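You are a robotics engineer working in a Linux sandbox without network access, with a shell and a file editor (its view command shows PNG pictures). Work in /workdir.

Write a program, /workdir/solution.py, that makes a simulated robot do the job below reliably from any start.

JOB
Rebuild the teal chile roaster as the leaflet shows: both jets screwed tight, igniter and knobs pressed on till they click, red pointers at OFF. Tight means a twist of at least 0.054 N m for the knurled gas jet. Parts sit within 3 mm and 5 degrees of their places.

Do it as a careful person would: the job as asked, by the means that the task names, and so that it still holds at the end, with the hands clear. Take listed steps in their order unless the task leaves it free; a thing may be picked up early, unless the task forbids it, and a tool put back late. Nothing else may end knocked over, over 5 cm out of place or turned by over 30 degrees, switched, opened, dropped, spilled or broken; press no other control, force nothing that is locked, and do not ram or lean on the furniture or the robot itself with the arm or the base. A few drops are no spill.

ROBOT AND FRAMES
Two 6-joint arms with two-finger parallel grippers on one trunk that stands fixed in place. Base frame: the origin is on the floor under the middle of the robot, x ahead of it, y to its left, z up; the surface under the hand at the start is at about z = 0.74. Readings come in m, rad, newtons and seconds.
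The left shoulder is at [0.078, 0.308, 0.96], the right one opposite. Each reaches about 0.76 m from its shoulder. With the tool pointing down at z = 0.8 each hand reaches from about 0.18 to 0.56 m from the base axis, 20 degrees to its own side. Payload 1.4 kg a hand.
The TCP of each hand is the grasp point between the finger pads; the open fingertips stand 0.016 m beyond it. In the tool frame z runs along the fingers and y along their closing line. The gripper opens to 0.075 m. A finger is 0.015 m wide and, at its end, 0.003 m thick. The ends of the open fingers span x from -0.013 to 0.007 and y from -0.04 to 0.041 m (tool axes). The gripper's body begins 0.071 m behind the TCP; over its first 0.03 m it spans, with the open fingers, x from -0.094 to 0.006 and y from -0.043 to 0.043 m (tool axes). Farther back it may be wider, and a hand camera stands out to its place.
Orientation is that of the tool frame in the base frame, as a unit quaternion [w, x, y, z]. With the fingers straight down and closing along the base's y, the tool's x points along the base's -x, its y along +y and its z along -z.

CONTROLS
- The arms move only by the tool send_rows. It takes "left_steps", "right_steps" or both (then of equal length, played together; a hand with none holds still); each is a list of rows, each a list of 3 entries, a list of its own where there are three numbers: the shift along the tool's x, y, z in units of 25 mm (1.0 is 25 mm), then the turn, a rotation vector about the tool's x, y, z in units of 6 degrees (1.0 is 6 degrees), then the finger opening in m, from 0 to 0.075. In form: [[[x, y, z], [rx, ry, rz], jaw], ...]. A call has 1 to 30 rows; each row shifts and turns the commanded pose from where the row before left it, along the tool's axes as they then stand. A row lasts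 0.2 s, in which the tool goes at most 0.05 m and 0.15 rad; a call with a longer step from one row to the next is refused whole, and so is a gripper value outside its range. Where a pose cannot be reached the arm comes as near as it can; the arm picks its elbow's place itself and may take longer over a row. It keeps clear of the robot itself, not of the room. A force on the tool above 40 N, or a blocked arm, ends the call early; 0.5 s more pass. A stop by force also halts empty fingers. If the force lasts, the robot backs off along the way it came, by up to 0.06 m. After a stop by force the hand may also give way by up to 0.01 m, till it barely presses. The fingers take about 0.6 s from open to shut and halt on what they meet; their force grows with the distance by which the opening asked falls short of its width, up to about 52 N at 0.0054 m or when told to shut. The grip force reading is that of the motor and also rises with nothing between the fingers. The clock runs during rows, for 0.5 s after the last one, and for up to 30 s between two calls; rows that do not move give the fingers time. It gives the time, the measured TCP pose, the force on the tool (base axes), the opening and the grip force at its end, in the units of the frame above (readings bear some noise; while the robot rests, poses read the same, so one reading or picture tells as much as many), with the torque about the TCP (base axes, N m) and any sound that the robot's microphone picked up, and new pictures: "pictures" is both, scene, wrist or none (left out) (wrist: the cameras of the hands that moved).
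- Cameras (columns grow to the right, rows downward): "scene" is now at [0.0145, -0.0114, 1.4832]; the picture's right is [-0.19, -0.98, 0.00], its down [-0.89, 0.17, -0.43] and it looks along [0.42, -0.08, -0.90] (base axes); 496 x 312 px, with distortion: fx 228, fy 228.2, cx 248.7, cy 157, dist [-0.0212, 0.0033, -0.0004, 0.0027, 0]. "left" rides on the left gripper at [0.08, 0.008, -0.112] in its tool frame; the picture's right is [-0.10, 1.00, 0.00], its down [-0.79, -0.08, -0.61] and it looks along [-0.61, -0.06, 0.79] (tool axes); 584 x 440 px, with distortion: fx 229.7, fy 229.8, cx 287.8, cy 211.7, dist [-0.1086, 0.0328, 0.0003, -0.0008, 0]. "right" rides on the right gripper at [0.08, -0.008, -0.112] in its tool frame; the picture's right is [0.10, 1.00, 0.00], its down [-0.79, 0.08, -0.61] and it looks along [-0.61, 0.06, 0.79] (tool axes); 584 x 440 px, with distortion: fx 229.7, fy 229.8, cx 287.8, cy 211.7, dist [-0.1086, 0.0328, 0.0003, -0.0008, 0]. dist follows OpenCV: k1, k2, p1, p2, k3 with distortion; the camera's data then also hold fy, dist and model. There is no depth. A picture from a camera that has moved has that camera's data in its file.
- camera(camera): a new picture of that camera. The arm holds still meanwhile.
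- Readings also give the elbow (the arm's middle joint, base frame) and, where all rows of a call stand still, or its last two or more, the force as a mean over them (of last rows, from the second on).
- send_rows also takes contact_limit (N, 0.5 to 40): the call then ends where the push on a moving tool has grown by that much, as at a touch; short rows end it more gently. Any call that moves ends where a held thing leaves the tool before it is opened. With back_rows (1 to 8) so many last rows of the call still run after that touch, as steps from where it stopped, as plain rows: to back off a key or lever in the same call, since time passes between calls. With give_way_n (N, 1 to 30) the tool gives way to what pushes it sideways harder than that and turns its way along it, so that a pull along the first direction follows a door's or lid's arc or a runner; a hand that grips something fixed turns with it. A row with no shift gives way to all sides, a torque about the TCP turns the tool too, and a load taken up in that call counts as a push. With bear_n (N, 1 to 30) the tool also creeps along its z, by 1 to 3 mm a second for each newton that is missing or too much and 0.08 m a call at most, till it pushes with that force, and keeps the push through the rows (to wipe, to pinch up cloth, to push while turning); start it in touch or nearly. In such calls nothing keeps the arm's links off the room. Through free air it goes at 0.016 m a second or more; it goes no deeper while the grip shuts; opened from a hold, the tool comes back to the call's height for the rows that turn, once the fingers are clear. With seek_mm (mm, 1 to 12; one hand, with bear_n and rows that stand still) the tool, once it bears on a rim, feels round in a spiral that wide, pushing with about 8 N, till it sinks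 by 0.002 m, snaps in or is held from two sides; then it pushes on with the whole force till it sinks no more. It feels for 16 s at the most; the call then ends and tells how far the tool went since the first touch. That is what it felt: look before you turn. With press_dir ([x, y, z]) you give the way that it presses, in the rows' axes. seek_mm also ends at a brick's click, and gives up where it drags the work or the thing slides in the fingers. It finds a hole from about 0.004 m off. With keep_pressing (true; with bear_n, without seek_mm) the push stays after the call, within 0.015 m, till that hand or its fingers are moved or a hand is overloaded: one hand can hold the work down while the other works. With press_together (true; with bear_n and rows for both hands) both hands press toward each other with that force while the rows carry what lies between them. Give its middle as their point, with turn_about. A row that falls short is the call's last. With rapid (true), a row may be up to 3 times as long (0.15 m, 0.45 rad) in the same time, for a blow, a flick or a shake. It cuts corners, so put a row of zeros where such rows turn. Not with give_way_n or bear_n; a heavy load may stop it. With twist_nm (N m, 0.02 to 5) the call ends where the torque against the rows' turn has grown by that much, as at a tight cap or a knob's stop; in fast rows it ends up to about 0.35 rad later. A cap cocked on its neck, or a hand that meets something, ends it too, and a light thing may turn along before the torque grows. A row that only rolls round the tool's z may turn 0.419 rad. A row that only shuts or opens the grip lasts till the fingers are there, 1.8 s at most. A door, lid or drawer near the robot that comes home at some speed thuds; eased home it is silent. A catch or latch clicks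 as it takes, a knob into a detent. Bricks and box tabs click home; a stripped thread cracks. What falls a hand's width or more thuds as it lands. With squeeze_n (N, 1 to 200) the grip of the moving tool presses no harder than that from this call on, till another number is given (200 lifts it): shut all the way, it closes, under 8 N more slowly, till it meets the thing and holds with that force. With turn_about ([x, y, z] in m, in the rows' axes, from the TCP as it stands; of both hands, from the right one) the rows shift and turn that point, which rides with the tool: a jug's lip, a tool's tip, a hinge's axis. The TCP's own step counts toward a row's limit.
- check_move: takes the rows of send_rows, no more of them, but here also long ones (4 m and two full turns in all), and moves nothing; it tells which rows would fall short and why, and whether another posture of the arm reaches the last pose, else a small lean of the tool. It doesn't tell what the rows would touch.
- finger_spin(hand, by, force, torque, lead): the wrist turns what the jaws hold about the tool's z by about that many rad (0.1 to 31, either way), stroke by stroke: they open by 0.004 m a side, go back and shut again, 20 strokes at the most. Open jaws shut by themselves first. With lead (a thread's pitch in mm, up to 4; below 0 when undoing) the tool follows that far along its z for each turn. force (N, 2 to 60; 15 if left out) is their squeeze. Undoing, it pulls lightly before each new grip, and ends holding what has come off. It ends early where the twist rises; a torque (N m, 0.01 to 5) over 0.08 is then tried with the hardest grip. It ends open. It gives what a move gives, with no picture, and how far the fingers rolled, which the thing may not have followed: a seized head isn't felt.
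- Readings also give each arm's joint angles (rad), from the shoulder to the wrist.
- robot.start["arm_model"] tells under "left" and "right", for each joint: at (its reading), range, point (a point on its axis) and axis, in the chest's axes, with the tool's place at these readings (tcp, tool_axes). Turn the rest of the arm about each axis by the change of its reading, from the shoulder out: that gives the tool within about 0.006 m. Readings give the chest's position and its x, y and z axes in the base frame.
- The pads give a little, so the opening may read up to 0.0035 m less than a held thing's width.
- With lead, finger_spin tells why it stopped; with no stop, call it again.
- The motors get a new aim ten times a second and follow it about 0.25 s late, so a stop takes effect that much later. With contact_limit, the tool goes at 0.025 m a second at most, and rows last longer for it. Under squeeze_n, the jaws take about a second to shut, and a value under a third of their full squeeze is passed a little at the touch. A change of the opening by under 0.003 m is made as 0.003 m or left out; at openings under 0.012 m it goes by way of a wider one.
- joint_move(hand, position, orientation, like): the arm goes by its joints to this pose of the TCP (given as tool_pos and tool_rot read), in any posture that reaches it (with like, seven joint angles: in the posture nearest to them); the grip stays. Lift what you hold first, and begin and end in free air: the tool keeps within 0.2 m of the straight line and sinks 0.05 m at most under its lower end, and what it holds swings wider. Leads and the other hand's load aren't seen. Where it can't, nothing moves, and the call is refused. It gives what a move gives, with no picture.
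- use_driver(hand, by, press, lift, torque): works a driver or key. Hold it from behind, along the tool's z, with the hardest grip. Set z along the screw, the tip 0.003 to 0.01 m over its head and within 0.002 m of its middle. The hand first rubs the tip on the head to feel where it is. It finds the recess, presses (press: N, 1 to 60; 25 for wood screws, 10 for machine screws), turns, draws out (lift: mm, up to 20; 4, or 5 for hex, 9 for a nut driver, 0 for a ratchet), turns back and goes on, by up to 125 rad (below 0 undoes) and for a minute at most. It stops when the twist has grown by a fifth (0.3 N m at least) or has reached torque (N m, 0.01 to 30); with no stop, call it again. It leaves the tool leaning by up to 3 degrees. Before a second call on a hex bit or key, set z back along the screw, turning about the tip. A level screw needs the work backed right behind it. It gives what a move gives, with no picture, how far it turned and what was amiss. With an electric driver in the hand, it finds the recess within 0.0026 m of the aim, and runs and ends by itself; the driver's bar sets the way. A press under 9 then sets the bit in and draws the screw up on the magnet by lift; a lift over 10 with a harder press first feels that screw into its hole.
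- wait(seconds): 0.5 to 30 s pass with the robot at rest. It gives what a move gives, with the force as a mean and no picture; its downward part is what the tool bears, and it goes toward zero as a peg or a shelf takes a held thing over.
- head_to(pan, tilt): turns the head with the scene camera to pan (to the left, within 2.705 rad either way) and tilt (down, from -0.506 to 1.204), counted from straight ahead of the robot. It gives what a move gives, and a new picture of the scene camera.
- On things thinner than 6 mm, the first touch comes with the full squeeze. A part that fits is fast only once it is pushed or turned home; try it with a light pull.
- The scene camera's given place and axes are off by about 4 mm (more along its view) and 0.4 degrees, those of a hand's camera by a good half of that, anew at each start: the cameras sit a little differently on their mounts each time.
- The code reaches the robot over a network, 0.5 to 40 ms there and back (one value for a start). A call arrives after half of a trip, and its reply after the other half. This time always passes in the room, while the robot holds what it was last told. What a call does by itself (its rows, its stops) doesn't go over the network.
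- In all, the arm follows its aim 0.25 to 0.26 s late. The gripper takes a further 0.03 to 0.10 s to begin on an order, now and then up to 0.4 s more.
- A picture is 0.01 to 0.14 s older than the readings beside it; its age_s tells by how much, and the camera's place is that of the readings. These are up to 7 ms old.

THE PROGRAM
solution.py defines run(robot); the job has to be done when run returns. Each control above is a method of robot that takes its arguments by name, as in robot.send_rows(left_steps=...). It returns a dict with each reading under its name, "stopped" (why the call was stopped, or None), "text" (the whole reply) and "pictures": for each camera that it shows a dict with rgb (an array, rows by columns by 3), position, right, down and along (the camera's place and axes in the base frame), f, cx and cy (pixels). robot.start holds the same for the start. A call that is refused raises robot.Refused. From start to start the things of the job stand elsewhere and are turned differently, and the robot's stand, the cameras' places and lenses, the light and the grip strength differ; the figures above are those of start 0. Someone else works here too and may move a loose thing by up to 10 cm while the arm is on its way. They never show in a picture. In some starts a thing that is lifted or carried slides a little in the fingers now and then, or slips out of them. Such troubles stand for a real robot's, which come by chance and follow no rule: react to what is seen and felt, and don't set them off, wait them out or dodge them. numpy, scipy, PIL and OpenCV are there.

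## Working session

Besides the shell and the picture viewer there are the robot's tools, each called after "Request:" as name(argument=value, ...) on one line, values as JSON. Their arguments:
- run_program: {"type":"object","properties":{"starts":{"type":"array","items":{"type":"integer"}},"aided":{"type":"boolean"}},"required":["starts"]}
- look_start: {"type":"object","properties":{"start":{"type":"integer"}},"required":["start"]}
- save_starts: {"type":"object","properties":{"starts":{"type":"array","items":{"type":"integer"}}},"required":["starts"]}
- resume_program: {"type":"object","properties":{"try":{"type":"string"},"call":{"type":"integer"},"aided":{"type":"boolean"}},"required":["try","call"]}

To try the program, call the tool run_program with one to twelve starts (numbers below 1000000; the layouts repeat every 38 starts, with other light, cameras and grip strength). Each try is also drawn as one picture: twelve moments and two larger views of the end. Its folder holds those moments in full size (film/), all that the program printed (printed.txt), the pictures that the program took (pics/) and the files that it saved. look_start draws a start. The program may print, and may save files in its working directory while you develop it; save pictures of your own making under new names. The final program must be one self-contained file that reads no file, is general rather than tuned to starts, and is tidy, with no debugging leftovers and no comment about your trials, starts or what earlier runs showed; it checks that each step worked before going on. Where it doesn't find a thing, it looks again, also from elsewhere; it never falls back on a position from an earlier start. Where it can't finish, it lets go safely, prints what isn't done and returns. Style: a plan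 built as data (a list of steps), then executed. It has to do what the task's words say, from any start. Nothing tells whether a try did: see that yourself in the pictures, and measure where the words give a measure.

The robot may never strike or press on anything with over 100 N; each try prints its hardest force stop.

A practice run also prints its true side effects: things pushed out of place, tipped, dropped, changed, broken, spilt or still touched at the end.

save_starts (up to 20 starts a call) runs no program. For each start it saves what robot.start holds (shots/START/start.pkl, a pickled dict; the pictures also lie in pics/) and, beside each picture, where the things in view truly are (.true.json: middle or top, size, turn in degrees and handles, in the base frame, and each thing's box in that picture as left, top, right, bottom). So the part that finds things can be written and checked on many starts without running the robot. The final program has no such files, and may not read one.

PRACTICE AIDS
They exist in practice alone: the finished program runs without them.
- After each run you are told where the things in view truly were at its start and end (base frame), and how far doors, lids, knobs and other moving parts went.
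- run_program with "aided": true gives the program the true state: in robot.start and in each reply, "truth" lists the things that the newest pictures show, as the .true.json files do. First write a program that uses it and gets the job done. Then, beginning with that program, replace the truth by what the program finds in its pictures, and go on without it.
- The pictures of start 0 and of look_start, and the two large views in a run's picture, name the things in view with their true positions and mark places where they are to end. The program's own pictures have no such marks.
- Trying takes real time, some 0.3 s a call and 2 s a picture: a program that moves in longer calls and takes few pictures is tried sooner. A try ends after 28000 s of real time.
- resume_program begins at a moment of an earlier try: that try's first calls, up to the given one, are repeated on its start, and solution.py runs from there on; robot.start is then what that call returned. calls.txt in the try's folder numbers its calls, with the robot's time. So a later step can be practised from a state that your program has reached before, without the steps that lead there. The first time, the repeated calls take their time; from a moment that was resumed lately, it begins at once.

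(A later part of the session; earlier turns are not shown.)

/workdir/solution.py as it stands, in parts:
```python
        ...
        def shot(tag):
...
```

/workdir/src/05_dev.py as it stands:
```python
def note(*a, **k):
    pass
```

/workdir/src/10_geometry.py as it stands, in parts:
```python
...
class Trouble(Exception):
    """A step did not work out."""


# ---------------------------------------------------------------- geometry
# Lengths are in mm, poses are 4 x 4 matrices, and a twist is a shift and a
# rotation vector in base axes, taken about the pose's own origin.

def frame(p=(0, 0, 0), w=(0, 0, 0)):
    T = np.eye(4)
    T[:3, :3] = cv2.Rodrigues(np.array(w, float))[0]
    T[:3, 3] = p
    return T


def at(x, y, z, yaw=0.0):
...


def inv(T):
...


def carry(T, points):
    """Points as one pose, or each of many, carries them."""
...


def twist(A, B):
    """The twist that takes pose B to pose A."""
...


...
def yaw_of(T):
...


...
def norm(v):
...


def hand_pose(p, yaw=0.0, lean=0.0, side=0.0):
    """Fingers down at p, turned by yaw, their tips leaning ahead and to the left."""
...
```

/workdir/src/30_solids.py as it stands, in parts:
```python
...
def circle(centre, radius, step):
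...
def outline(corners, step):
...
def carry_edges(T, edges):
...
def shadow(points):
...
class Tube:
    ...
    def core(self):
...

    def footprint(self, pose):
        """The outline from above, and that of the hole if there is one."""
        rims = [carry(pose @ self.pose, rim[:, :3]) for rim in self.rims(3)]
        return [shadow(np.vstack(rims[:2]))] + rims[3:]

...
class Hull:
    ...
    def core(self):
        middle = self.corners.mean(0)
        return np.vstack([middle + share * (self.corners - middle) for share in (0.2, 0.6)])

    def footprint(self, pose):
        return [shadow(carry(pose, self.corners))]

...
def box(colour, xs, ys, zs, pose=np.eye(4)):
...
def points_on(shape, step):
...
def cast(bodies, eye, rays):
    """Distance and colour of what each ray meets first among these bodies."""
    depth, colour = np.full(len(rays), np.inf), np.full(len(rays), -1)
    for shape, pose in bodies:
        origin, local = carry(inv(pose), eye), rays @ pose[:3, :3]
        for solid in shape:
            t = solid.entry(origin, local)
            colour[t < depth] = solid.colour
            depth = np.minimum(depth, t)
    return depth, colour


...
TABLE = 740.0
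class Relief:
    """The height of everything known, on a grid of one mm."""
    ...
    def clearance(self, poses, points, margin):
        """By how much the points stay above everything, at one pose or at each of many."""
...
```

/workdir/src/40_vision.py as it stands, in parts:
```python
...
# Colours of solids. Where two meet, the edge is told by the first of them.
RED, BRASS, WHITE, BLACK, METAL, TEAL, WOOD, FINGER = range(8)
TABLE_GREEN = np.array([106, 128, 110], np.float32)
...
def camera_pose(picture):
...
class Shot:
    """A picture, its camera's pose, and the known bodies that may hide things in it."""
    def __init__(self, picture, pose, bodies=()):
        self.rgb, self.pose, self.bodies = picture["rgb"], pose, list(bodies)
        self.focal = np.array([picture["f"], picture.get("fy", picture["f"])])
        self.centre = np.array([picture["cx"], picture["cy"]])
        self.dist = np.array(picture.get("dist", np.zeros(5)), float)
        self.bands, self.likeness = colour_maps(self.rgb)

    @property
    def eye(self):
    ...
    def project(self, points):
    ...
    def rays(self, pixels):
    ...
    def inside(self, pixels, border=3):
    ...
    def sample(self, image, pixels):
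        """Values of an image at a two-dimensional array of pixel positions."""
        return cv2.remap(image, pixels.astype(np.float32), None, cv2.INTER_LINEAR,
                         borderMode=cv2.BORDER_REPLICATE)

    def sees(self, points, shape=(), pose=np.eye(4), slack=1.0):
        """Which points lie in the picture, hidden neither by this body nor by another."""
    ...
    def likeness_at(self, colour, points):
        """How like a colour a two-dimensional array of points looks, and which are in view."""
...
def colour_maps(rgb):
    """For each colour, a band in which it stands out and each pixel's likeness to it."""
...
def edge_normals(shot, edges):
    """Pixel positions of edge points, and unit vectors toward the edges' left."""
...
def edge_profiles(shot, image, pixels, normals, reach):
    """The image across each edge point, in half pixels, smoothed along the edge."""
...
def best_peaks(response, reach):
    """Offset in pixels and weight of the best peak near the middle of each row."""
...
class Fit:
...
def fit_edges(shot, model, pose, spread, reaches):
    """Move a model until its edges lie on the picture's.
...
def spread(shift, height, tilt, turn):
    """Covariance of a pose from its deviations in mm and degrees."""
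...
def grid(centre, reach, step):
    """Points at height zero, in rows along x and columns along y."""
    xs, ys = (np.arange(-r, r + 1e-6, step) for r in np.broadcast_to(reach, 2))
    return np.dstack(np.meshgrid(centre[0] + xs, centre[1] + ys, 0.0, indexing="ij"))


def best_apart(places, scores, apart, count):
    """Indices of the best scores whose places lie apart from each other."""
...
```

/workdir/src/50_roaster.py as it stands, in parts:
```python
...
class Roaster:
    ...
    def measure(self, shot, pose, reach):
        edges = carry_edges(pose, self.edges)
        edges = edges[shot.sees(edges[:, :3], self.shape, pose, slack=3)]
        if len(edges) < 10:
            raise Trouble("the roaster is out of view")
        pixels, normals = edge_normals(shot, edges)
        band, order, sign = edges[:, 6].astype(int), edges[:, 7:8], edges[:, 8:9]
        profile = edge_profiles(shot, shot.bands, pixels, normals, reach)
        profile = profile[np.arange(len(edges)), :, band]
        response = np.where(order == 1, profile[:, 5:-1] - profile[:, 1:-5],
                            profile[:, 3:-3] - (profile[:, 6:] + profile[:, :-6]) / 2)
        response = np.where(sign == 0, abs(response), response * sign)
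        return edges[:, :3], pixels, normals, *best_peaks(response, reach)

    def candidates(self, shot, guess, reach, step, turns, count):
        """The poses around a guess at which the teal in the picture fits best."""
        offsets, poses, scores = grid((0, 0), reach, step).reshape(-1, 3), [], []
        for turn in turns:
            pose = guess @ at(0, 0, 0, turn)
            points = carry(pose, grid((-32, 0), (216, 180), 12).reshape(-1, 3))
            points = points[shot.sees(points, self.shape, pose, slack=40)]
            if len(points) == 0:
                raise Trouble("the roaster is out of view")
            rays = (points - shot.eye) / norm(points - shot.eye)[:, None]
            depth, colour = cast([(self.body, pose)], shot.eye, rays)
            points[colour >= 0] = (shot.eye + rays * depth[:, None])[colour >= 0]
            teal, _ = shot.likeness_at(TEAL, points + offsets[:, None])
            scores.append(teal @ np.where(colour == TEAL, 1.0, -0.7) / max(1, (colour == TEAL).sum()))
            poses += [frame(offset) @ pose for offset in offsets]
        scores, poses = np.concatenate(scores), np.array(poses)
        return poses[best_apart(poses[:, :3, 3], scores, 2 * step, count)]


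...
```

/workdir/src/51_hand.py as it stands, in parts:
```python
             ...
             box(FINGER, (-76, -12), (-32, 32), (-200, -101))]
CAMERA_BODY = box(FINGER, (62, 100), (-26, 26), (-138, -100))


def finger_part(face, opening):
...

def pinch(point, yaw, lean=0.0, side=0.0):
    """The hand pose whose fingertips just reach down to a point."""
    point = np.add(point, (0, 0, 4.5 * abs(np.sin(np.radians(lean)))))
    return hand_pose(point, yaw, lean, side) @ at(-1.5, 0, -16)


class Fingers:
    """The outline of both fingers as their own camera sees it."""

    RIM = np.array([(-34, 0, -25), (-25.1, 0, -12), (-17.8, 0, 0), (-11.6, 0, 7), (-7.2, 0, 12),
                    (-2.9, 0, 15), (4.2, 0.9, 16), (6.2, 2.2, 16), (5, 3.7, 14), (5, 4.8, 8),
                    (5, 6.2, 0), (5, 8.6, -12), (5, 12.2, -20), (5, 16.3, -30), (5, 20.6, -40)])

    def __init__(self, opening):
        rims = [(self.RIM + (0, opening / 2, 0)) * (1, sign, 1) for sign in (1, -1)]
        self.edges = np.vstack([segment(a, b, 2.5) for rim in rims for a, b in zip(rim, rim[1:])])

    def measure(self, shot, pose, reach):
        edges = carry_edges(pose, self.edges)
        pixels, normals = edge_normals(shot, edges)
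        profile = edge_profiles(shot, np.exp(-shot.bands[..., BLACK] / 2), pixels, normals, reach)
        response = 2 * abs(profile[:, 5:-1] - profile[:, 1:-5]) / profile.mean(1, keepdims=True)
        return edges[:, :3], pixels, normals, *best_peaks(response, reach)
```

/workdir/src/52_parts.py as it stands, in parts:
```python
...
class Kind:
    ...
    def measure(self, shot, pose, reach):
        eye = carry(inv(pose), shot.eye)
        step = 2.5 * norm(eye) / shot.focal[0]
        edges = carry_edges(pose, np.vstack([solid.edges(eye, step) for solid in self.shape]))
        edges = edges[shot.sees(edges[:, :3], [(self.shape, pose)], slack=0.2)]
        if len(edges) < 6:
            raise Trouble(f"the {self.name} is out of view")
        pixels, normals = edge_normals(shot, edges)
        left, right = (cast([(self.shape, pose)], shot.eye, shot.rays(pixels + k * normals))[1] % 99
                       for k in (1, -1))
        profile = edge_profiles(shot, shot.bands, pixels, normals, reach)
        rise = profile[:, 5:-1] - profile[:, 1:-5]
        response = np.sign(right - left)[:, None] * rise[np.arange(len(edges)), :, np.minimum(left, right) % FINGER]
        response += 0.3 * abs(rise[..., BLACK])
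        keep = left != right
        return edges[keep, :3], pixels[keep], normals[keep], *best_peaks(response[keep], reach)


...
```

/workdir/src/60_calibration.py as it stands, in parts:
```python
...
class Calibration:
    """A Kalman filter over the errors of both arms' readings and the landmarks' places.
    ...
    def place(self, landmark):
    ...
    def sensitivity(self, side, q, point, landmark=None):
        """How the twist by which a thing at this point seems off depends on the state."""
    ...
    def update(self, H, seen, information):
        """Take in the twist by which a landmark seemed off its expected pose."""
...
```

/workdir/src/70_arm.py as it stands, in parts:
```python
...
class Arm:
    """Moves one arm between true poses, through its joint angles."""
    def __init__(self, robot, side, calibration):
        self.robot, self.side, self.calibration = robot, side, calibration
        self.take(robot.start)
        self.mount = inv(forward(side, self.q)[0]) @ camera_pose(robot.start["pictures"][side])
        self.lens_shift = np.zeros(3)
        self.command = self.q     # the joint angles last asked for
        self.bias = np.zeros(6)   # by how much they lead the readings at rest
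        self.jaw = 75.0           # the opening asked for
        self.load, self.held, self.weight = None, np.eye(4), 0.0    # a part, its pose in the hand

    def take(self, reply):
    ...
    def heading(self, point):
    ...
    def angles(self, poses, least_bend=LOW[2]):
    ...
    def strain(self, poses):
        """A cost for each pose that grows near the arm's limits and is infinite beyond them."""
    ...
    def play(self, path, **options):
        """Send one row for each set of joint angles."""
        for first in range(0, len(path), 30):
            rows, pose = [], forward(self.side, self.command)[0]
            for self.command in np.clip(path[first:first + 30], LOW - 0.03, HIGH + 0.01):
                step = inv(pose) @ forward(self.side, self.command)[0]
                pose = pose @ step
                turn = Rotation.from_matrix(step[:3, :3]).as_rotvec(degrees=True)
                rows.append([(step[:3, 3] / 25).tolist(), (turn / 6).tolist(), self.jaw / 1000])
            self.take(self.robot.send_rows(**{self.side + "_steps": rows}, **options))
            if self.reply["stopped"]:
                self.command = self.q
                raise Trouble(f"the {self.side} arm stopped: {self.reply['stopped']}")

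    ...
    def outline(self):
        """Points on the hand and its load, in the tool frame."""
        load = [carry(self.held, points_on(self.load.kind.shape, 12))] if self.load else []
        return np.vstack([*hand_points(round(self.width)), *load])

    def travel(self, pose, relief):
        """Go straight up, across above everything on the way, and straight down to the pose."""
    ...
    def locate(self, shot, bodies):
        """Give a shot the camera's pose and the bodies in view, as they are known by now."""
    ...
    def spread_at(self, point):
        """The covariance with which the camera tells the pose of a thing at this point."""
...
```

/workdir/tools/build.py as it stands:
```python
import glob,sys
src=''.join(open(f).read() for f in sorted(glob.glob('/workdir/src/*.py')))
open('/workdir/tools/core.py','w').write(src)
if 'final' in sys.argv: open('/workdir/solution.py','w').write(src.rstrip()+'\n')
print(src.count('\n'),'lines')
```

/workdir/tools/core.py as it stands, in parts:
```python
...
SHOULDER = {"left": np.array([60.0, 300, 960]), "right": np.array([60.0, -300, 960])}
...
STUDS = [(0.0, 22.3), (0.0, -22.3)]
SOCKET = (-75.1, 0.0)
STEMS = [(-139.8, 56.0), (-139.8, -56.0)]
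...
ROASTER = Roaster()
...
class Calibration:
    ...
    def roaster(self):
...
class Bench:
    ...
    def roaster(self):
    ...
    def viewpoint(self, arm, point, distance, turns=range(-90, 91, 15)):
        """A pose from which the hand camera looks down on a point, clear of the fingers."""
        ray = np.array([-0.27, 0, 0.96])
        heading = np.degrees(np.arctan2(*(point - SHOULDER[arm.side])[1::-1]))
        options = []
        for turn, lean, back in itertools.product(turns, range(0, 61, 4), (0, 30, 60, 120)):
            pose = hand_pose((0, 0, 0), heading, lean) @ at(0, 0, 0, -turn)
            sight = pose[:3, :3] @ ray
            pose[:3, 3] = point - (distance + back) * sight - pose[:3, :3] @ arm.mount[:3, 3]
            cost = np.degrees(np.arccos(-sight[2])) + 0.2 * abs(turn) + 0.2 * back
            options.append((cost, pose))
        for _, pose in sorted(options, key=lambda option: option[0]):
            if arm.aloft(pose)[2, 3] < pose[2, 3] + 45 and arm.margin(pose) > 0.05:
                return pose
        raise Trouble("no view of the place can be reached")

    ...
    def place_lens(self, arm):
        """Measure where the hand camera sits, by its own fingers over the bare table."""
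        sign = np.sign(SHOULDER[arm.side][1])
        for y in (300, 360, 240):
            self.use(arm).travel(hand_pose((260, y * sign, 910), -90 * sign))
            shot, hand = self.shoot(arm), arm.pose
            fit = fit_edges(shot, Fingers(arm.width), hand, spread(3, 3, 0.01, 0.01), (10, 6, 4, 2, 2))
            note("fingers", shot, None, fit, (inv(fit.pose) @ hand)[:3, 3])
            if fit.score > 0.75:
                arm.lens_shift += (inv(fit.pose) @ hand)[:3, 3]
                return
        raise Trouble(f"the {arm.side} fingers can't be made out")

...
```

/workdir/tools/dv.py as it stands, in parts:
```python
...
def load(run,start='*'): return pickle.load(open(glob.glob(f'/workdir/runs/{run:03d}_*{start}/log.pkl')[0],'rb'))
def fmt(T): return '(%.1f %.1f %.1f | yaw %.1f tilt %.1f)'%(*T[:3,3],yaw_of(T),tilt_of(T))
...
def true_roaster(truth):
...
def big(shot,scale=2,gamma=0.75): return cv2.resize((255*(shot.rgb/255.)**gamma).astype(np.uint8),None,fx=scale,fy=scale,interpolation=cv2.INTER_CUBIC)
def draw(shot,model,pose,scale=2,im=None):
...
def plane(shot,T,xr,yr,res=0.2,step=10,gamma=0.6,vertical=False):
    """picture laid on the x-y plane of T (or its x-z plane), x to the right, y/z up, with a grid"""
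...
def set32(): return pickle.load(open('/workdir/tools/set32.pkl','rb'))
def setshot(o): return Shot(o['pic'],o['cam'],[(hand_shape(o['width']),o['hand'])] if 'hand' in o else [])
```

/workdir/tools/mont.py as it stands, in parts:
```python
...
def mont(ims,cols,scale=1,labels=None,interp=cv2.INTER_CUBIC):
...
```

```bash
cd /workdir; python - <<'E'
import re
p='src/51_hand.py'; s=open(p).read()
old=s[s.index('def pinch('):s.index('class Fingers:')]
new='''def pinch(point, yaw, lean=0.0):
    """The hand pose whose fingertips straddle an upright line and just reach down to a point."""
    rise = 3.5 * np.cos(np.radians(lean)) + 5 * abs(np.sin(np.radians(lean)))
    return hand_pose(np.add(point, (0, 0, rise)), yaw, lean) @ inv(PADS)


'''
s=s.replace(old,new)
s=s.replace('''CAMERA_BODY = box(FINGER, (62, 100), (-26, 26), (-138, -100))
''','''CAMERA_BODY = box(FINGER, (62, 100), (-26, 26), (-138, -100))
PADS = at(1.5, 0, 12.5)    # where the fingertips hold small things
''')
open(p,'w').write(s)
p='src/30_solids.py'; s=open(p).read()
old=s[s.index("        middle = self.corners.mean(0)"):s.index("    def footprint(self, pose):\n        return [shadow(carry")]
s=s.replace(old,'''        middle = self.corners.mean(0)
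        points = self.points(np.ptp(self.corners, axis=0).max() / 4) - middle
        return np.vstack([middle + 0.4 * points[::2], middle + 0.85 * points])

''')
open(p,'w').write(s)
E
cat > src/52_models.py <<'E'
# ------------------------------------------------- finding things in pictures

class Model:
    """A shape to look for. Its first solid is the one that tells most."""

    def __init__(self, name, shape):
        self.name, self.shape = name, shape
        self.cores = {}
        for colour in dict.fromkeys(solid.colour for solid in shape):
            points = np.vstack([solid.core() for solid in shape if solid.colour == colour])
            self.cores[colour] = np.random.default_rng(0).permutation(points)[:60]

    def measure(self, shot, pose, reach):
        """Points on the outline, and how far and how clearly the picture shows it beside them."""
        eye, own = carry(inv(pose), shot.eye), [(self.shape, pose)]
        step = 2.5 * norm(eye) / shot.focal[0]
        edges = carry_edges(pose, np.vstack([solid.edges(eye, step) for solid in self.shape]))
        edges = edges[shot.sees(edges[:, :3], self.shape, pose, slack=0.2)]
        if len(edges) < 6:
            raise Unseen(f"the {self.name} is out of view")
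        pixels, normals = edge_normals(shot, edges)
        left, right = (cast(own, shot.eye, shot.rays(pixels + k * normals))[1] for k in (1, -1))
        profile = edge_profiles(shot, shot.bands, pixels, normals, reach)
        rise = profile[:, 5:-1] - profile[:, 1:-5]
        band = np.minimum(left, right) % FINGER
        response = np.sign(right - left)[:, None] * rise[np.arange(len(edges)), :, band]
        response += 0.3 * abs(rise[..., BLACK])
        keep = left != right
        return edges[keep, :3], pixels[keep], normals[keep], *best_peaks(response[keep], reach)

    def halo(self, attitude):
        """Points around the first solid, where its colour should have ended."""
        points = carry(attitude, self.shape[0].points(5))
        middle, height = (points.min(0) + points.max(0)) / 2, np.ptp(points[:, 2])
        rim = (shadow(points) - middle) * (1, 1, 0)
        rim = outline(rim, norm(rim).max() / 3)[:, :3]
        return middle + rim * (1.1 + (3 + 0.3 * height) / norm(rim))[:, None]

    def likeness(self, shot, attitude, places):
        """How well the colours in a picture suit this attitude at each of many places."""
        def share(colour, points):
            like, seen = shot.likeness_at(colour, places[:, None] + points)
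            return like.sum(1) / np.maximum(seen.sum(1), 0.6 * len(points))

        first, *others = (share(colour, carry(attitude, points))
                          for colour, points in self.cores.items())
        return first + 0.3 * sum(others) - share(self.shape[0].colour, self.halo(attitude))

    def guesses(self, shot, attitudes, places, count):
        """The likeliest poses among these attitudes at these places."""
        colour, poses, scores = self.shape[0].colour, [], []
        for attitude in attitudes:
            probes = places[:, None] + carry(attitude, self.cores[colour][:8])
            likely = places[shot.likeness_at(colour, probes)[0].mean(1) > 0.25]
            if len(likely):
                scores.append(self.likeness(shot, attitude, likely))
                poses.append(attitude + np.pad(likely[..., None], ((0, 0), (0, 1), (3, 0))))
        if not poses:
            return []
        scores, poses = np.concatenate(scores), np.concatenate(poses)
        return [poses[k] for k in best_apart(poses[:, :3, 3], scores, 15, count) if scores[k] > 0.3]


class Landmark(Model):
    """A wooden thing that lies on the table and helps to calibrate the arms."""

    level = TABLE

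    def candidates(self, shot, guess, reach, step, turns, count):
        places = grid(guess[:2, 3], reach, step).reshape(-1, 3) + (0, 0, TABLE)
        return self.guesses(shot, [at(0, 0, 0, yaw_of(guess) + a) for a in turns], places, count)


BOARD = Landmark("board", [box(WOOD, (-150, 150), (-137.5, 137.5), (0, 6))])
STAND = Landmark("stand", [box(WOOD, (-42.5, 42.5), (-135, 135), (0, 22))])
# Other people's things lie to the left of the board: low ones first, then tall ones.
KEEP_OUT = [box(WOOD, (-190, 250), (141, 400), (0, 45)), box(WOOD, (-190, 250), (177, 400), (0, 195))]


E
cat > src/54_parts.py <<'E'
# --------------------------------------------------------------- the parts
# A part's frame has its origin under its middle, as it sits on the roaster.

ROUND = 15    # a round part is taken to look the same after every turn of so many degrees
ALONG_X = frame(w=(0, np.pi / 2, 0))
LEANS = range(-20, 56, 5)


@dataclass(eq=False)
class Grip:
    poses: np.ndarray    # of the hand, in the part's frame
    width: float
    opening: int
    squeeze: int = 200


def pinches(point, yaws=(0,), leans=LEANS):
    return np.array([pinch(point, yaw, lean) for yaw in yaws for lean in leans])


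def plate(corners):
    """A black piece that stands in the x-z plane."""
    return Hull(BLACK, [(x, y, z) for x, z in corners for y in (-3.65, 3.65)])


def lying(radius, middle):
    return at(-middle, 0, radius) @ ALONG_X


@dataclass(eq=False)
class Kind(Model):
    name: str
    shape: list
    grips: list
    lift: float                 # so far above its seat, it is clear of it
    count: int = 1
    weight: float = 0.0         # N
    symmetry: int = ROUND
    play: float = 2.0           # so far off its seat, it still goes in
    rests: tuple = (np.eye(4),)    # the ways in which it lies on flat ground
    homes: tuple = ()           # its places in the stand
    spare_turns: tuple = ()     # turns at which a seat can hold it between two grasps

    def __post_init__(self):
        super().__init__(self.name, self.shape)
        self.turns = np.array([at(0, 0, 0, yaw) for yaw in range(0, 360, self.symmetry)])
        self.surface = points_on(self.shape, 6)

    def attitudes(self, step):
        """The distinct ways in which it can lie on flat ground."""
        return [at(0, 0, 0, yaw) @ rest for rest in self.rests
                for yaw in range(0, self.symmetry if rest[2, 2] > 0.9 else 360, step)]

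    def best_turn(self, shot, pose):
        """The pose turned about the part's own axis to suit the picture's colours."""
        if self.symmetry == ROUND:
            return pose
        poses = [pose @ at(0, 0, 0, yaw) for yaw in range(0, self.symmetry, 5)]
        return max(poses, key=lambda pose: self.likeness(shot, pose, np.zeros((1, 3)))[0])


@dataclass(eq=False)
class Part:
    kind: Kind
    pose: np.ndarray


JET = Kind(
    "gas jet", [Tube(BRASS, 7.3, 0, 10), Tube(BRASS, 2.5, 10, 15)],
    [Grip(pinches((0, 0, 3.5)), 13.7, 25, 25)], lift=9, count=2, play=1.5,
    homes=[at(x, 110, 22) for x in (-23, 23)])
IGNITER = Kind(
    "igniter", [Tube(WHITE, 6, 9, 29.8), Tube(WHITE, 3.5, 29.8, 32), Tube(BRASS, 2.7, 0, 9)],
    [Grip(pinches((0, 0, 14), leans=range(-90, 91, 5)), 10.6, 26, 40)], lift=11, play=1.5,
    rests=[np.eye(4), lying(6, 19)], homes=[at(0, 60, 13)])
BURNER = Kind(
    "burner body", [Tube(METAL, 56, 18, 24), Tube(METAL, 49.4, 0, 18), Tube(METAL, 35, 24, 28, 31),
                    Tube(METAL, 14.5, 24, 37), Tube(METAL, 9.5, 37, 43),
                    *(Tube(BLACK, 3.1, 24, 24.3, pose=at(0, y, 0)) for y in (22, -22))],
    [Grip(pinches((0, 0, 26), range(0, 180, 10)), 28.6, 44)], lift=20, weight=2.3, symmetry=180)
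LARGE_RING = Kind(
    "large flame ring", [Tube(BRASS, 56, 0, 13.3, 37.2)],
    [Grip(pinches((0, 46.6, 5.5), (0, 180)), 19.2, 34)], lift=10, weight=4.0)
LARGE_COVER = Kind(
    "large flame cover", [Tube(BLACK, 60, 8.5, 12, 30), Tube(BLACK, 35, 0, 8.5, 32)],
    [Grip(pinches((0, 45, 3), (0, 180)), 30.2, 44)], lift=10, weight=2.5)
SMALL_RING = Kind(
    "small flame ring", [Tube(BRASS, 18.5, 0, 13.5, 10.5)],
    [Grip(pinches((0, 0, 4)), 35.8, 46)], lift=12, weight=0.8)
SMALL_COVER = Kind(
    "small flame cover", [Tube(BLACK, 22, 6.7, 11.6), Tube(BLACK, 9.5, 0, 6.7)],
    [Grip(pinches((0, 0, 3)), 42.6, 56)], lift=11, weight=0.8)
SUPPORT = Kind(
    "pan support", [plate([(-11.5, 0), (11.5, 0), (11.5, 69.5), (-11.5, 69.5)]),
                    plate([(11.5, 48), (20.5, 58), (20.5, 69.5), (11.5, 69.5)]),
                    plate([(20.5, 58), (50, 64), (50, 69.5), (20.5, 69.5)]),
                    plate([(-11.5, 69.5), (-4, 69.5), (-4, 77), (-11.5, 77)])],
    [Grip(pinches((0, 0, 50), (0, 180), range(-30, 46, 5)), 7.6, 24)], lift=20, count=4, weight=0.6,
    symmetry=360, play=1.0, rests=[], homes=[at(0, y, 6) for y in (11, -29, -69, -109)],
    spare_turns=(0, 180))
KNOB = Kind(
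    "gas knob", [Tube(WHITE, 19.8, 0, 13.5), box(WHITE, (-17.7, 17.7), (-5.5, 5.5), (13.5, 27.5)),
                 box(RED, (2.5, 15.5), (-1.5, 1.5), (27.5, 27.8))],
    [Grip(pinches((0, 0, 4), range(0, 360, 15)), 38.6, 54)], lift=18, count=2, weight=0.3,
    symmetry=360)
SCREEN = Kind(
    "roasting screen", [Tube(METAL, 100, 0, 7, 93), Tube(WOOD, 9.3, 112, 171, pose=at(0, 0, 26) @ ALONG_X)],
    [Grip(np.array([hand_pose((123, 0, 26), yaw, lean, side) @ at(0, 0, -6) for yaw in (0, 180)
                    for lean in range(-10, 31, 10) for side in range(-45, 46, 9)]), 19.0, 44)],
    lift=14, weight=2.3, symmetry=360, spare_turns=(90, 180, 270))
KINDS = (SCREEN, LARGE_COVER, LARGE_RING, BURNER, SUPPORT, SMALL_COVER, KNOB, SMALL_RING, IGNITER, JET)


E
rm src/52_parts.py
python - <<'E'
p='/workdir/src/10_geometry.py'; s=open(p).read()
s=s.replace('''    """A step did not work out."""
''','''    """A step did not work out."""


class Unseen(Trouble):
    """A thing is out of view."""
''')
open(p,'w').write(s)
p='/workdir/src/30_solids.py'; s=open(p).read()
s=s.replace("np.full(len(rays), np.inf), np.full(len(rays), -1)","np.full(len(rays), np.inf), np.full(len(rays), NOTHING)")
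open(p,'w').write(s)
p='/workdir/src/40_vision.py'; s=open(p).read()
s=s.replace("RED, BRASS, WHITE, BLACK, METAL, TEAL, WOOD, FINGER = range(8)","RED, BRASS, WHITE, BLACK, METAL, TEAL, WOOD, FINGER, NOTHING = range(9)")
open(p,'w').write(s)
p='/workdir/src/50_roaster.py'; s=open(p).read()
s=s.replace('raise Trouble("the roaster is out of view")','raise Unseen("the roaster is out of view")').replace("[colour >= 0]","[colour != NOTHING]")
open(p,'w').write(s)
E
```

```text
(no output)
```

```bash
cd /workdir; python - <<'E'
p='/workdir/src/54_parts.py'; s=open(p).read()
s=s.replace('''    [Grip(pinches((0, 0, 4), range(0, 360, 15)), 38.6, 54)], lift=18, count=2, weight=0.3,
    symmetry=360)''','''    [Grip(pinches((0, 0, 4), range(0, 360, 15)), 38.6, 54), Grip(pinches((0, 0, 16), (0, 180)), 10.9, 28)],
    lift=18, count=2, weight=0.3, symmetry=360)''')
open(p,'w').write(s)
p='/workdir/src/70_arm.py'; s=open(p).read()
s=s.replace('''        self.load, self.held, self.weight = None, np.eye(4), 0.0    # a part, its pose in the hand
''','''        self.load = None          # the part in the hand
        self.hold = None          # the grip that holds it
        self.held = np.eye(4)     # its pose in the tool frame
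        self.weight = 0.0         # how much of it the arm bears
        self.clicks = 0
''')
s=s.replace('''            if self.reply["stopped"]:
''','''            self.clicks += any(sound in self.reply["text"] for sound in ("snap", "click"))
            if self.reply["stopped"]:
''')
s=s.replace("load = [carry(self.held, points_on(self.load.kind.shape, 12))] if self.load else []","load = [carry(self.held, self.load.kind.surface)] if self.load else []")
open(p,'w').write(s)
E
cat > src/80_bench.py <<'E'
# --------------------------------------------------------------- the bench

TABLE_PLACES = grid((490, 0), (330, 570), 3).reshape(-1, 3)
VIEW_ATTITUDES = np.array([hand_pose((0, 0, 0), yaw, lean) @ at(0, 0, 0, roll)
                           for yaw in range(-75, 76, 25) for lean in range(0, 61, 5)
                           for roll in range(-90, 91, 30)])


class Bench:
    """Both arms, and what their cameras have told about the things on the table."""

    def __init__(self, robot):
        self.robot, self.calibration = robot, Calibration()
        self.arms = [Arm(robot, side, self.calibration) for side in SHOULDER]
        self.loose = []     # parts that lie about, or on the roaster but not for good yet
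        self.fitted = []    # steps that are done

    @property
    def roaster(self):
        return self.calibration.place(ROASTER)

    def fixtures(self):
        return ([(landmark.shape, self.calibration.place(landmark)) for landmark in LANDMARKS]
                + [(step.kind.shape, self.roaster @ step.seat) for step in self.fitted])

    def bodies(self, without=None):
        return self.fixtures() + [(part.kind.shape, part.pose) for part in self.loose
                                  if part is not without]

    def relief(self, without=None):
        return Relief([*self.bodies(without), (KEEP_OUT, self.calibration.place(BOARD))])

    def free_seats(self, kind):
        return [self.roaster @ step.seat for step in PLAN
                if step.kind is kind and step not in self.fitted]

    def homes(self, kind):
        return [self.calibration.place(STAND) @ home for home in kind.homes]

    def nearer_arm(self, point):
        return min(self.arms, key=lambda arm: norm(point - SHOULDER[arm.side]))

    # Moving the cameras

    def park(self, arm):
        sign = np.sign(SHOULDER[arm.side][1])
        pose = hand_pose((250, 450 * sign, 960), 40 * sign, 10)
        if norm(arm.pose[:3, 3] - pose[:3, 3]) > 60:
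            arm.travel(pose, self.relief())

    def move(self, arm, pose):
        """Get the other arm out of the way and bring this one to a pose."""
        self.park(self.arms[arm is self.arms[0]])
        arm.travel(pose, self.relief())

    def viewpoint(self, arm, point, distance, direction):
        """A pose from which the hand camera sees a point past the fingers, about so."""
        attitudes = at(0, 0, 0, arm.heading(point)) @ VIEW_ATTITUDES
        sights = attitudes[:, :3, :3] @ (-0.27, 0, 0.96)
        slant = np.degrees(np.arccos(np.clip(sights @ direction / norm(direction), -1, 1)))
        relief, points, options = self.relief(), arm.outline(), []
        for back in (0, 30, 60, 120):
            poses = attitudes.copy()
            poses[:, :3, 3] = point - (distance + back) * sights - poses[:, :3, :3] @ arm.mount[:3, 3]
            cost = slant + 0.15 * back + 3 * arm.strain(poses) + 3 * norm(arm.angles(poses) - arm.q)
            cost[relief.clearance(poses, points, 22) < 20] = np.inf
            options.append((cost.min(), poses[cost.argmin()]))
        cost, pose = min(options, key=lambda option: option[0])
        if cost == np.inf:
            raise Unseen("no view of the place can be reached")
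        return pose

    def look(self, arm, point, distance, direction=(0, 0, -1)):
        if not arm.load:
            arm.jaw = 75.0
        self.move(arm, self.viewpoint(arm, point, distance, np.array(direction)))
        arm.play([arm.command])
        return self.shoot(arm)

    def shoot(self, arm):
        """Take a picture and correct the calibration by the landmarks in it."""
        shot = arm.shoot(self.bodies())
        shot.landmarks = [landmark for landmark in LANDMARKS if self.sight(arm, shot, landmark)]
        return shot

    # Landmarks

    def sight(self, arm, shot, landmark, reach=0):
        """Measure a landmark where it is expected, or up to so far from there."""
        calibration = self.calibration
        calibration.doubt(landmark, 0.15, 0.04)
        expected = calibration.place(landmark)
        H = calibration.sensitivity(arm.side, arm.q, expected[:3, 3], landmark)
        doubt = calibration.spread(H)
        try:
            fits = [fit_edges(shot, landmark, expected, 4 * doubt, (6, 4, 2, 2))]
            if reach and fits[0].score < 0.55:
                fits += [fit_edges(shot, landmark, guess, 4 * doubt + spread(10, 1, 0.2, 3),
                                   (10, 8, 6, 4, 3, 2, 2))
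                         for guess in landmark.candidates(shot, expected, reach, reach / 10,
                                                          range(-9, 10, 3), 5)]
        except Unseen:
            return False
        fit = max(fits, key=lambda fit: fit.score)
        seen = twist(fit.pose, expected)
        surprise = seen @ inv(doubt) @ seen
        note("sight " + landmark.name, shot, landmark, fit, seen, surprise)
        if fit.score < 0.42 or fit.count < 60 or (surprise > 30 and fit.score < 0.55):
            return False
        if surprise > 30:
            calibration.doubt(landmark, norm(seen[:2]), abs(np.degrees(seen[5])))
        calibration.update(H, seen, fit.information / (4 if landmark is ROASTER else 16))
        arm.locate(shot, self.bodies())
        return True

    def survey_roaster(self, arm):
        for distance, direction in ((240, (0, 0, -1)), (320, (0, 0, -1)), (220, (1, 0, -2))):
            shot = self.look(arm, carry(self.roaster, (-30, 0, 0)), distance, direction)
            if ROASTER in shot.landmarks or self.sight(arm, shot, ROASTER, 55):
                return
        self.find_landmarks()
        raise Trouble("the roaster was not where it had been")

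    def find_landmarks(self):
        """Find the roaster, the board and the stand with the head's camera."""
        for arm in self.arms:
            self.park(arm)
        missing = list(LANDMARKS)
        for pan, tilt in ((0, 0.95), (0.35, 0.85), (-0.35, 0.85)):
            picture = self.robot.head_to(pan=pan, tilt=tilt)["pictures"]["scene"]
            shot = Shot(picture, camera_pose(picture))
            for landmark in list(missing):
                fit = overview(shot, landmark)
                note("overview " + landmark.name, shot, landmark, fit)
                if fit.score > 0.35:
                    self.calibration.put(landmark, fit.pose, 8, 1.5)
                    missing.remove(landmark)
            if not missing:
                return
        raise Trouble(f"the {missing[0].name} is not in sight")

    def place_lens(self, arm):
        """Measure where the hand camera sits, by its own fingers over the bare table."""
        sign = np.sign(SHOULDER[arm.side][1])
        for y in (300, 360, 240):
            self.move(arm, hand_pose((260, y * sign, 910), -90 * sign))
            shot, hand = arm.shoot([]), arm.pose
            fit = fit_edges(shot, Fingers(arm.width), hand, spread(3, 3, 0.01, 0.01), (10, 6, 4, 2, 2))
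            note("fingers", shot, None, fit, (inv(fit.pose) @ hand)[:3, 3])
            if fit.score > 0.55:
                arm.lens_shift += (inv(fit.pose) @ hand)[:3, 3]
                return
        raise Trouble(f"the {arm.side} fingers can't be made out")

    # Parts

    def rest(self, kind, pose):
        """The pose in which a part would lie about here, and whether it would lie level."""
        for home in self.homes(kind) + self.free_seats(kind):
            if norm(home[:2, 3] - pose[:2, 3]) < 6 and pose[2, 2] > 0.9:
                return at(*pose[:2, 3], home[2, 3], yaw_of(pose)) @ np.eye(4), True
        ground = Relief(self.fixtures())
        for rest in kind.rests:
            if abs(rest[2, 2] - pose[2, 2]) < 0.5:
                placed = pose @ inv(rest)
                under = carry(rest, kind.surface)
                high = ground.height(carry(placed, under[under[:, 2] < 2])).max()
                if ground.height(circle(placed[:3, 3], 4, 3)).min() > high - 1:
                    return at(*placed[:2, 3], high, yaw_of(placed)) @ rest, True
        return pose, False

    def examine(self, arm, shot, kind, pose):
        """Fit a part to a picture, starting from about this pose."""
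        for reaches in ((9, 6, 4, 3, 2), (3, 2, 2)):
            pose, level = self.rest(kind, kind.best_turn(shot, pose))
            doubt = spread(6, 0.5, 0.5, 8) if level else spread(6, 3, 8, 8)
            fit = fit_edges(shot, kind, pose, doubt + arm.spread_at(pose[:3, 3]), reaches)
            pose = fit.pose
        return fit

    def in_view(self, shot, part):
        _, seen = shot.likeness_at(WHITE, carry(part.pose, part.kind.surface[None]))
        return seen.mean() > 0.75 and norm(part.pose[:3, 3] - shot.eye) < 420

    def missing(self, kind):
        there = self.loose + self.fitted + [arm.load for arm in self.arms if arm.load]
        return kind.count - sum(thing.kind is kind for thing in there)

    def take_stock(self, arm, shot):
        """Measure the known parts in a picture anew, and look for those that are missing."""
        for part in [part for part in self.loose if self.in_view(shot, part)]:
            self.loose.remove(part)
            self.admit(arm, shot, part.kind, [part.pose])
        for kind in KINDS:
            if self.missing(kind):
                self.admit(arm, shot, kind, self.homes(kind))
            if self.missing(kind):
                guesses = kind.guesses(shot, kind.attitudes(15), self.open_places(shot), 4)
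                self.admit(arm, shot, kind, guesses)

    def open_places(self, shot):
        """Places in a picture where no known part lies."""
        places = TABLE_PLACES.copy()
        places[:, 2] = Relief(self.fixtures()).height(places)
        places = places[(self.relief().height(places) == places[:, 2]) & (norm(places - shot.eye) < 420)]
        return places[shot.inside(shot.project(places))]

    def admit(self, arm, shot, kind, guesses):
        """Take on the parts that the picture shows near these guesses, the clearest first."""
        fits = []
        for guess in guesses:
            if self.in_view(shot, Part(kind, guess)):
                fits.append(self.examine(arm, shot, kind, guess))
                note("stock " + kind.name, shot, kind, fits[-1])
        for fit in sorted(fits, key=lambda fit: -fit.score):
            apart = all(norm((part.pose - fit.pose)[:3, 3]) > 12 for part in self.loose)
            if fit.score > kind.enough and apart and self.missing(kind):
                self.loose.append(Part(kind, self.rest(kind, fit.pose)[0]))
                arm.locate(shot, self.bodies())

    def survey_parts(self):
        for landmark, x in ((STAND, -20), (STAND, 160), (BOARD, -110), (BOARD, 70)):
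            point = carry(self.calibration.place(landmark), (x, 0, 10))
            arm = self.nearer_arm(point)
            self.take_stock(arm, self.look(arm, point, 260))

    def search(self, kind, near):
        """Look over the table, the nearest places first, until a part of this kind is known."""
        points = grid((460, 0), (220, 420), (220, 210)).reshape(-1, 3) + (0, 0, TABLE + 20)
        for point in [near, *sorted(points, key=lambda point: norm(point - near))]:
            if any(part.kind is kind for part in self.loose):
                return
            arm = self.nearer_arm(point)
            self.take_stock(arm, self.look(arm, point, 260))
        raise Trouble(f"no {kind.name} is to be found")


def overview(shot, landmark):
    """The best fit of a landmark anywhere in a picture of the whole table."""
    fits = [Fit(None, 0.0, 0, None)]
    for yaw in (0, 180) if landmark is ROASTER else (0,):
        middle = at(520, 0, landmark.level, yaw)
        for rough in landmark.candidates(shot, middle, (200, 420), 12, (-5, 5), 2):
            fits += [fit_edges(shot, landmark, guess, spread(10, 2, 0.5, 5), (6, 4, 3, 2, 2))
                     for guess in landmark.candidates(shot, rough, 16, 4, range(-15, 16, 3), 1)]
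    return max(fits, key=lambda fit: fit.score)


E
python - <<'E'
p='/workdir/src/40_vision.py'; s=open(p).read()
s=s.replace('''    xs, ys = (np.arange(-r, r + 1e-6, step) for r in np.broadcast_to(reach, 2))
''','''    xs, ys = (np.arange(-r, r + 1e-6, s) for r, s in np.broadcast(np.broadcast_to(reach, 2), step))
''')
s=s.replace('''        self.bands, self.likeness = colour_maps(self.rgb)
''','''        self.bands, self.likeness = colour_maps(self.rgb)
        self.landmarks = []    # those that were made out in it
''')
s=s.replace('''        return cv2.remap(image, pixels.astype(np.float32), None, cv2.INTER_LINEAR,
                         borderMode=cv2.BORDER_REPLICATE)
''','''        return np.concatenate([cv2.remap(image, np.float32(pixels[k:k + 30000]), None, cv2.INTER_LINEAR,
                                         borderMode=cv2.BORDER_REPLICATE)
                               for k in range(0, len(pixels), 30000)])
''')
open(p,'w').write(s)
p='/workdir/src/54_parts.py'; s=open(p).read()
s=s.replace('''    rests: tuple''','''    enough: float = 0.48        # the share of its outline that proves it to be there
    rests: tuple''')
s=s.replace("lift=14, weight=2.3, symmetry=360, spare_turns","lift=14, weight=2.3, symmetry=360, enough=0.3, spare_turns")
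open(p,'w').write(s)
E
cat > src/90_plan.py <<'E'
# ---------------------------------------------------------------- the plan

@dataclass(eq=False)
class Step:
    name: str
    kind: Kind
    seat: np.ndarray
    fasten: object = None


def slot(angle):
    return at(0, 0, 0, angle) @ at(101.65, 0, 1, 180)


screw = press = None
PLAN = [
    Step("screw in the left gas jet", JET, at(*STUDS[0], 3), screw),
    Step("screw in the right gas jet", JET, at(*STUDS[1], 3), screw),
    Step("press in the igniter", IGNITER, at(*SOCKET, 2), press),
    Step("set the burner body over the jets", BURNER, at(0, 0, 0)),
    Step("set on the large flame ring", LARGE_RING, at(0, 0, 24)),
    Step("set on the large flame cover", LARGE_COVER, at(0, 0, 32)),
    Step("set on the small flame ring", SMALL_RING, at(0, 0, 36)),
    Step("set on the small flame cover", SMALL_COVER, at(0, 0, 43.5)),
    Step("put in the back left pan support", SUPPORT, slot(45)),
    Step("put in the back right pan support", SUPPORT, slot(315)),
    Step("put in the front left pan support", SUPPORT, slot(135)),
    Step("put in the front right pan support", SUPPORT, slot(225)),
    Step("press on the left knob", KNOB, at(*STEMS[0], 3), press),
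    Step("press on the right knob", KNOB, at(*STEMS[1], 3), press),
    Step("lay the screen on the supports", SCREEN, at(0, 0, 70.5, -90)),
]
E
python tools/build.py
cat > tools/t_over.py <<'E'
import sys; sys.path.insert(0,'/workdir/tools')
from dv import *
ims=[]
for o in set32():
    if o['tag']!='scene': continue
    sh=setshot(o); im=big(sh,2); t=time.time()
    st=[x for x in o['truth'] if x['name']=='parts stand'][0]
    for l in LANDMARKS:
        f=overview(sh,l); print(o['s'],l.name,'%.2f'%f.score,f.count,fmt(f.pose) if f.count else '', fmt(true_roaster(o['truth'])) if l is ROASTER else (st['centre'],st['yaw']) if l is STAND else '')
        if f.count: draw(sh,l,f.pose,2,im)
    print('t %.1f'%(time.time()-t)); ims.append(im[150:420,100:900,::-1])
cv2.imwrite('/workdir/v/a.png',mont(ims,2))
E
python tools/t_over.py
```

```text
1345 lines
1 roaster 0.70 452 (639.6 7.5 798.3 | yaw 1.0 tilt 0.4) (633.0 1.0 800.0 | yaw 0.0 tilt 0.0)
1 board 0.85 159 (614.4 300.7 740.3 | yaw 0.2 tilt 0.2) 
1 stand 0.96 75 (501.2 -293.0 739.6 | yaw -0.1 tilt 0.1) ([0.495, -0.295, 0.751], -90.0)
t 1.7Traceback (most recent call last):
  File "/workdir/tools/t_over.py", line 7, in <module>
    st=[x for x in o['truth'] if x['name']=='parts stand'][0]
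       ~~~~~~~~~~~~~~~~~~~~~~~~~~~~~~~~~~~~~~~~~~~~~~~~~~~^^^
IndexError: list index out of range
```

```bash
cd /workdir; sed -i "s/st=\[x for x in o\['truth'\] if x\['name'\]=='parts stand'\]\[0\]/st=([x for x in o['truth'] if x['name']=='parts stand']+[dict(centre=0,yaw=0)])[0]/" tools/t_over.py; python tools/t_over.py
```

```text
1 roaster 0.70 452 (639.6 7.5 798.3 | yaw 1.0 tilt 0.4) (633.0 1.0 800.0 | yaw 0.0 tilt 0.0)
1 board 0.85 159 (614.4 300.7 740.3 | yaw 0.2 tilt 0.2) 
1 stand 0.96 75 (501.2 -293.0 739.6 | yaw -0.1 tilt 0.1) ([0.495, -0.295, 0.751], -90.0)
t 2.9
4 roaster 0.54 454 (579.7 -14.8 798.6 | yaw 1.4 tilt 0.2) (583.0 -13.6 800.0 | yaw 1.0 tilt 0.0)
4 board 0.86 159 (557.4 288.0 739.7 | yaw -0.4 tilt 0.3) 
4 stand 0.93 74 (438.9 -296.0 740.1 | yaw -0.3 tilt 0.0) (0, 0)
t 2.8
6 roaster 0.65 454 (583.9 -1.9 798.3 | yaw -0.8 tilt 0.3) (581.0 -6.8 800.0 | yaw -2.0 tilt 0.0)
6 board 0.87 165 (559.5 297.7 740.1 | yaw 0.3 tilt 0.1) 
6 stand 0.93 76 (451.0 -300.3 739.4 | yaw 3.9 tilt 0.1) ([0.447, -0.3, 0.751], -86.0)
t 2.7
7 roaster 0.75 452 (644.0 62.8 797.5 | yaw 1.2 tilt 0.1) (634.0 60.4 800.0 | yaw 1.0 tilt 0.0)
7 board 0.76 180 (618.5 346.1 740.9 | yaw -0.5 tilt 0.3) 
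7 stand 0.96 96 (508.9 -230.9 740.5 | yaw -3.1 tilt 0.1) (0, 0)
t 2.8
9 roaster 0.67 452 (491.6 0.1 798.0 | yaw 179.2 tilt 0.3) (489.0 -1.6 800.0 | yaw 179.0 tilt 0.0)
9 board 0.93 147 (555.4 297.2 740.2 | yaw 0.2 tilt 0.1) 
9 stand 0.93 69 (444.9 -294.5 739.6 | yaw 0.2 tilt 0.1) (0, 0)
t 3.0
11 roaster 0.58 454 (589.7 -9.5 797.8 | yaw 2.6 tilt 0.4) (591.0 -12.2 800.0 | yaw 2.0 tilt 0.0)
11 board 0.89 195 (557.0 293.8 737.9 | yaw 0.1 tilt 0.6) 
11 stand 0.91 93 (446.5 -290.3 739.2 | yaw 0.6 tilt 0.1) (0, 0)
t 3.1
12 roaster 0.72 454 (606.7 -49.5 797.8 | yaw 0.0 tilt 0.0) (596.0 -50.0 800.0 | yaw 0.0 tilt 0.0)
12 board 0.78 195 (568.3 246.6 740.6 | yaw 0.1 tilt 0.3) 
12 stand 0.91 90 (452.5 -348.5 740.2 | yaw -0.1 tilt 0.1) ([0.445, -0.345, 0.751], -90.0)
t 2.8
17 roaster 0.71 454 (606.8 56.4 798.1 | yaw 0.2 tilt 0.2) (596.0 50.0 800.0 | yaw 0.0 tilt 0.0)
17 board 0.82 183 (569.3 350.5 740.6 | yaw 0.2 tilt 0.3) 
17 stand 0.93 101 (455.7 -240.3 740.3 | yaw -0.1 tilt 0.1) (0, 0)
t 2.8
```

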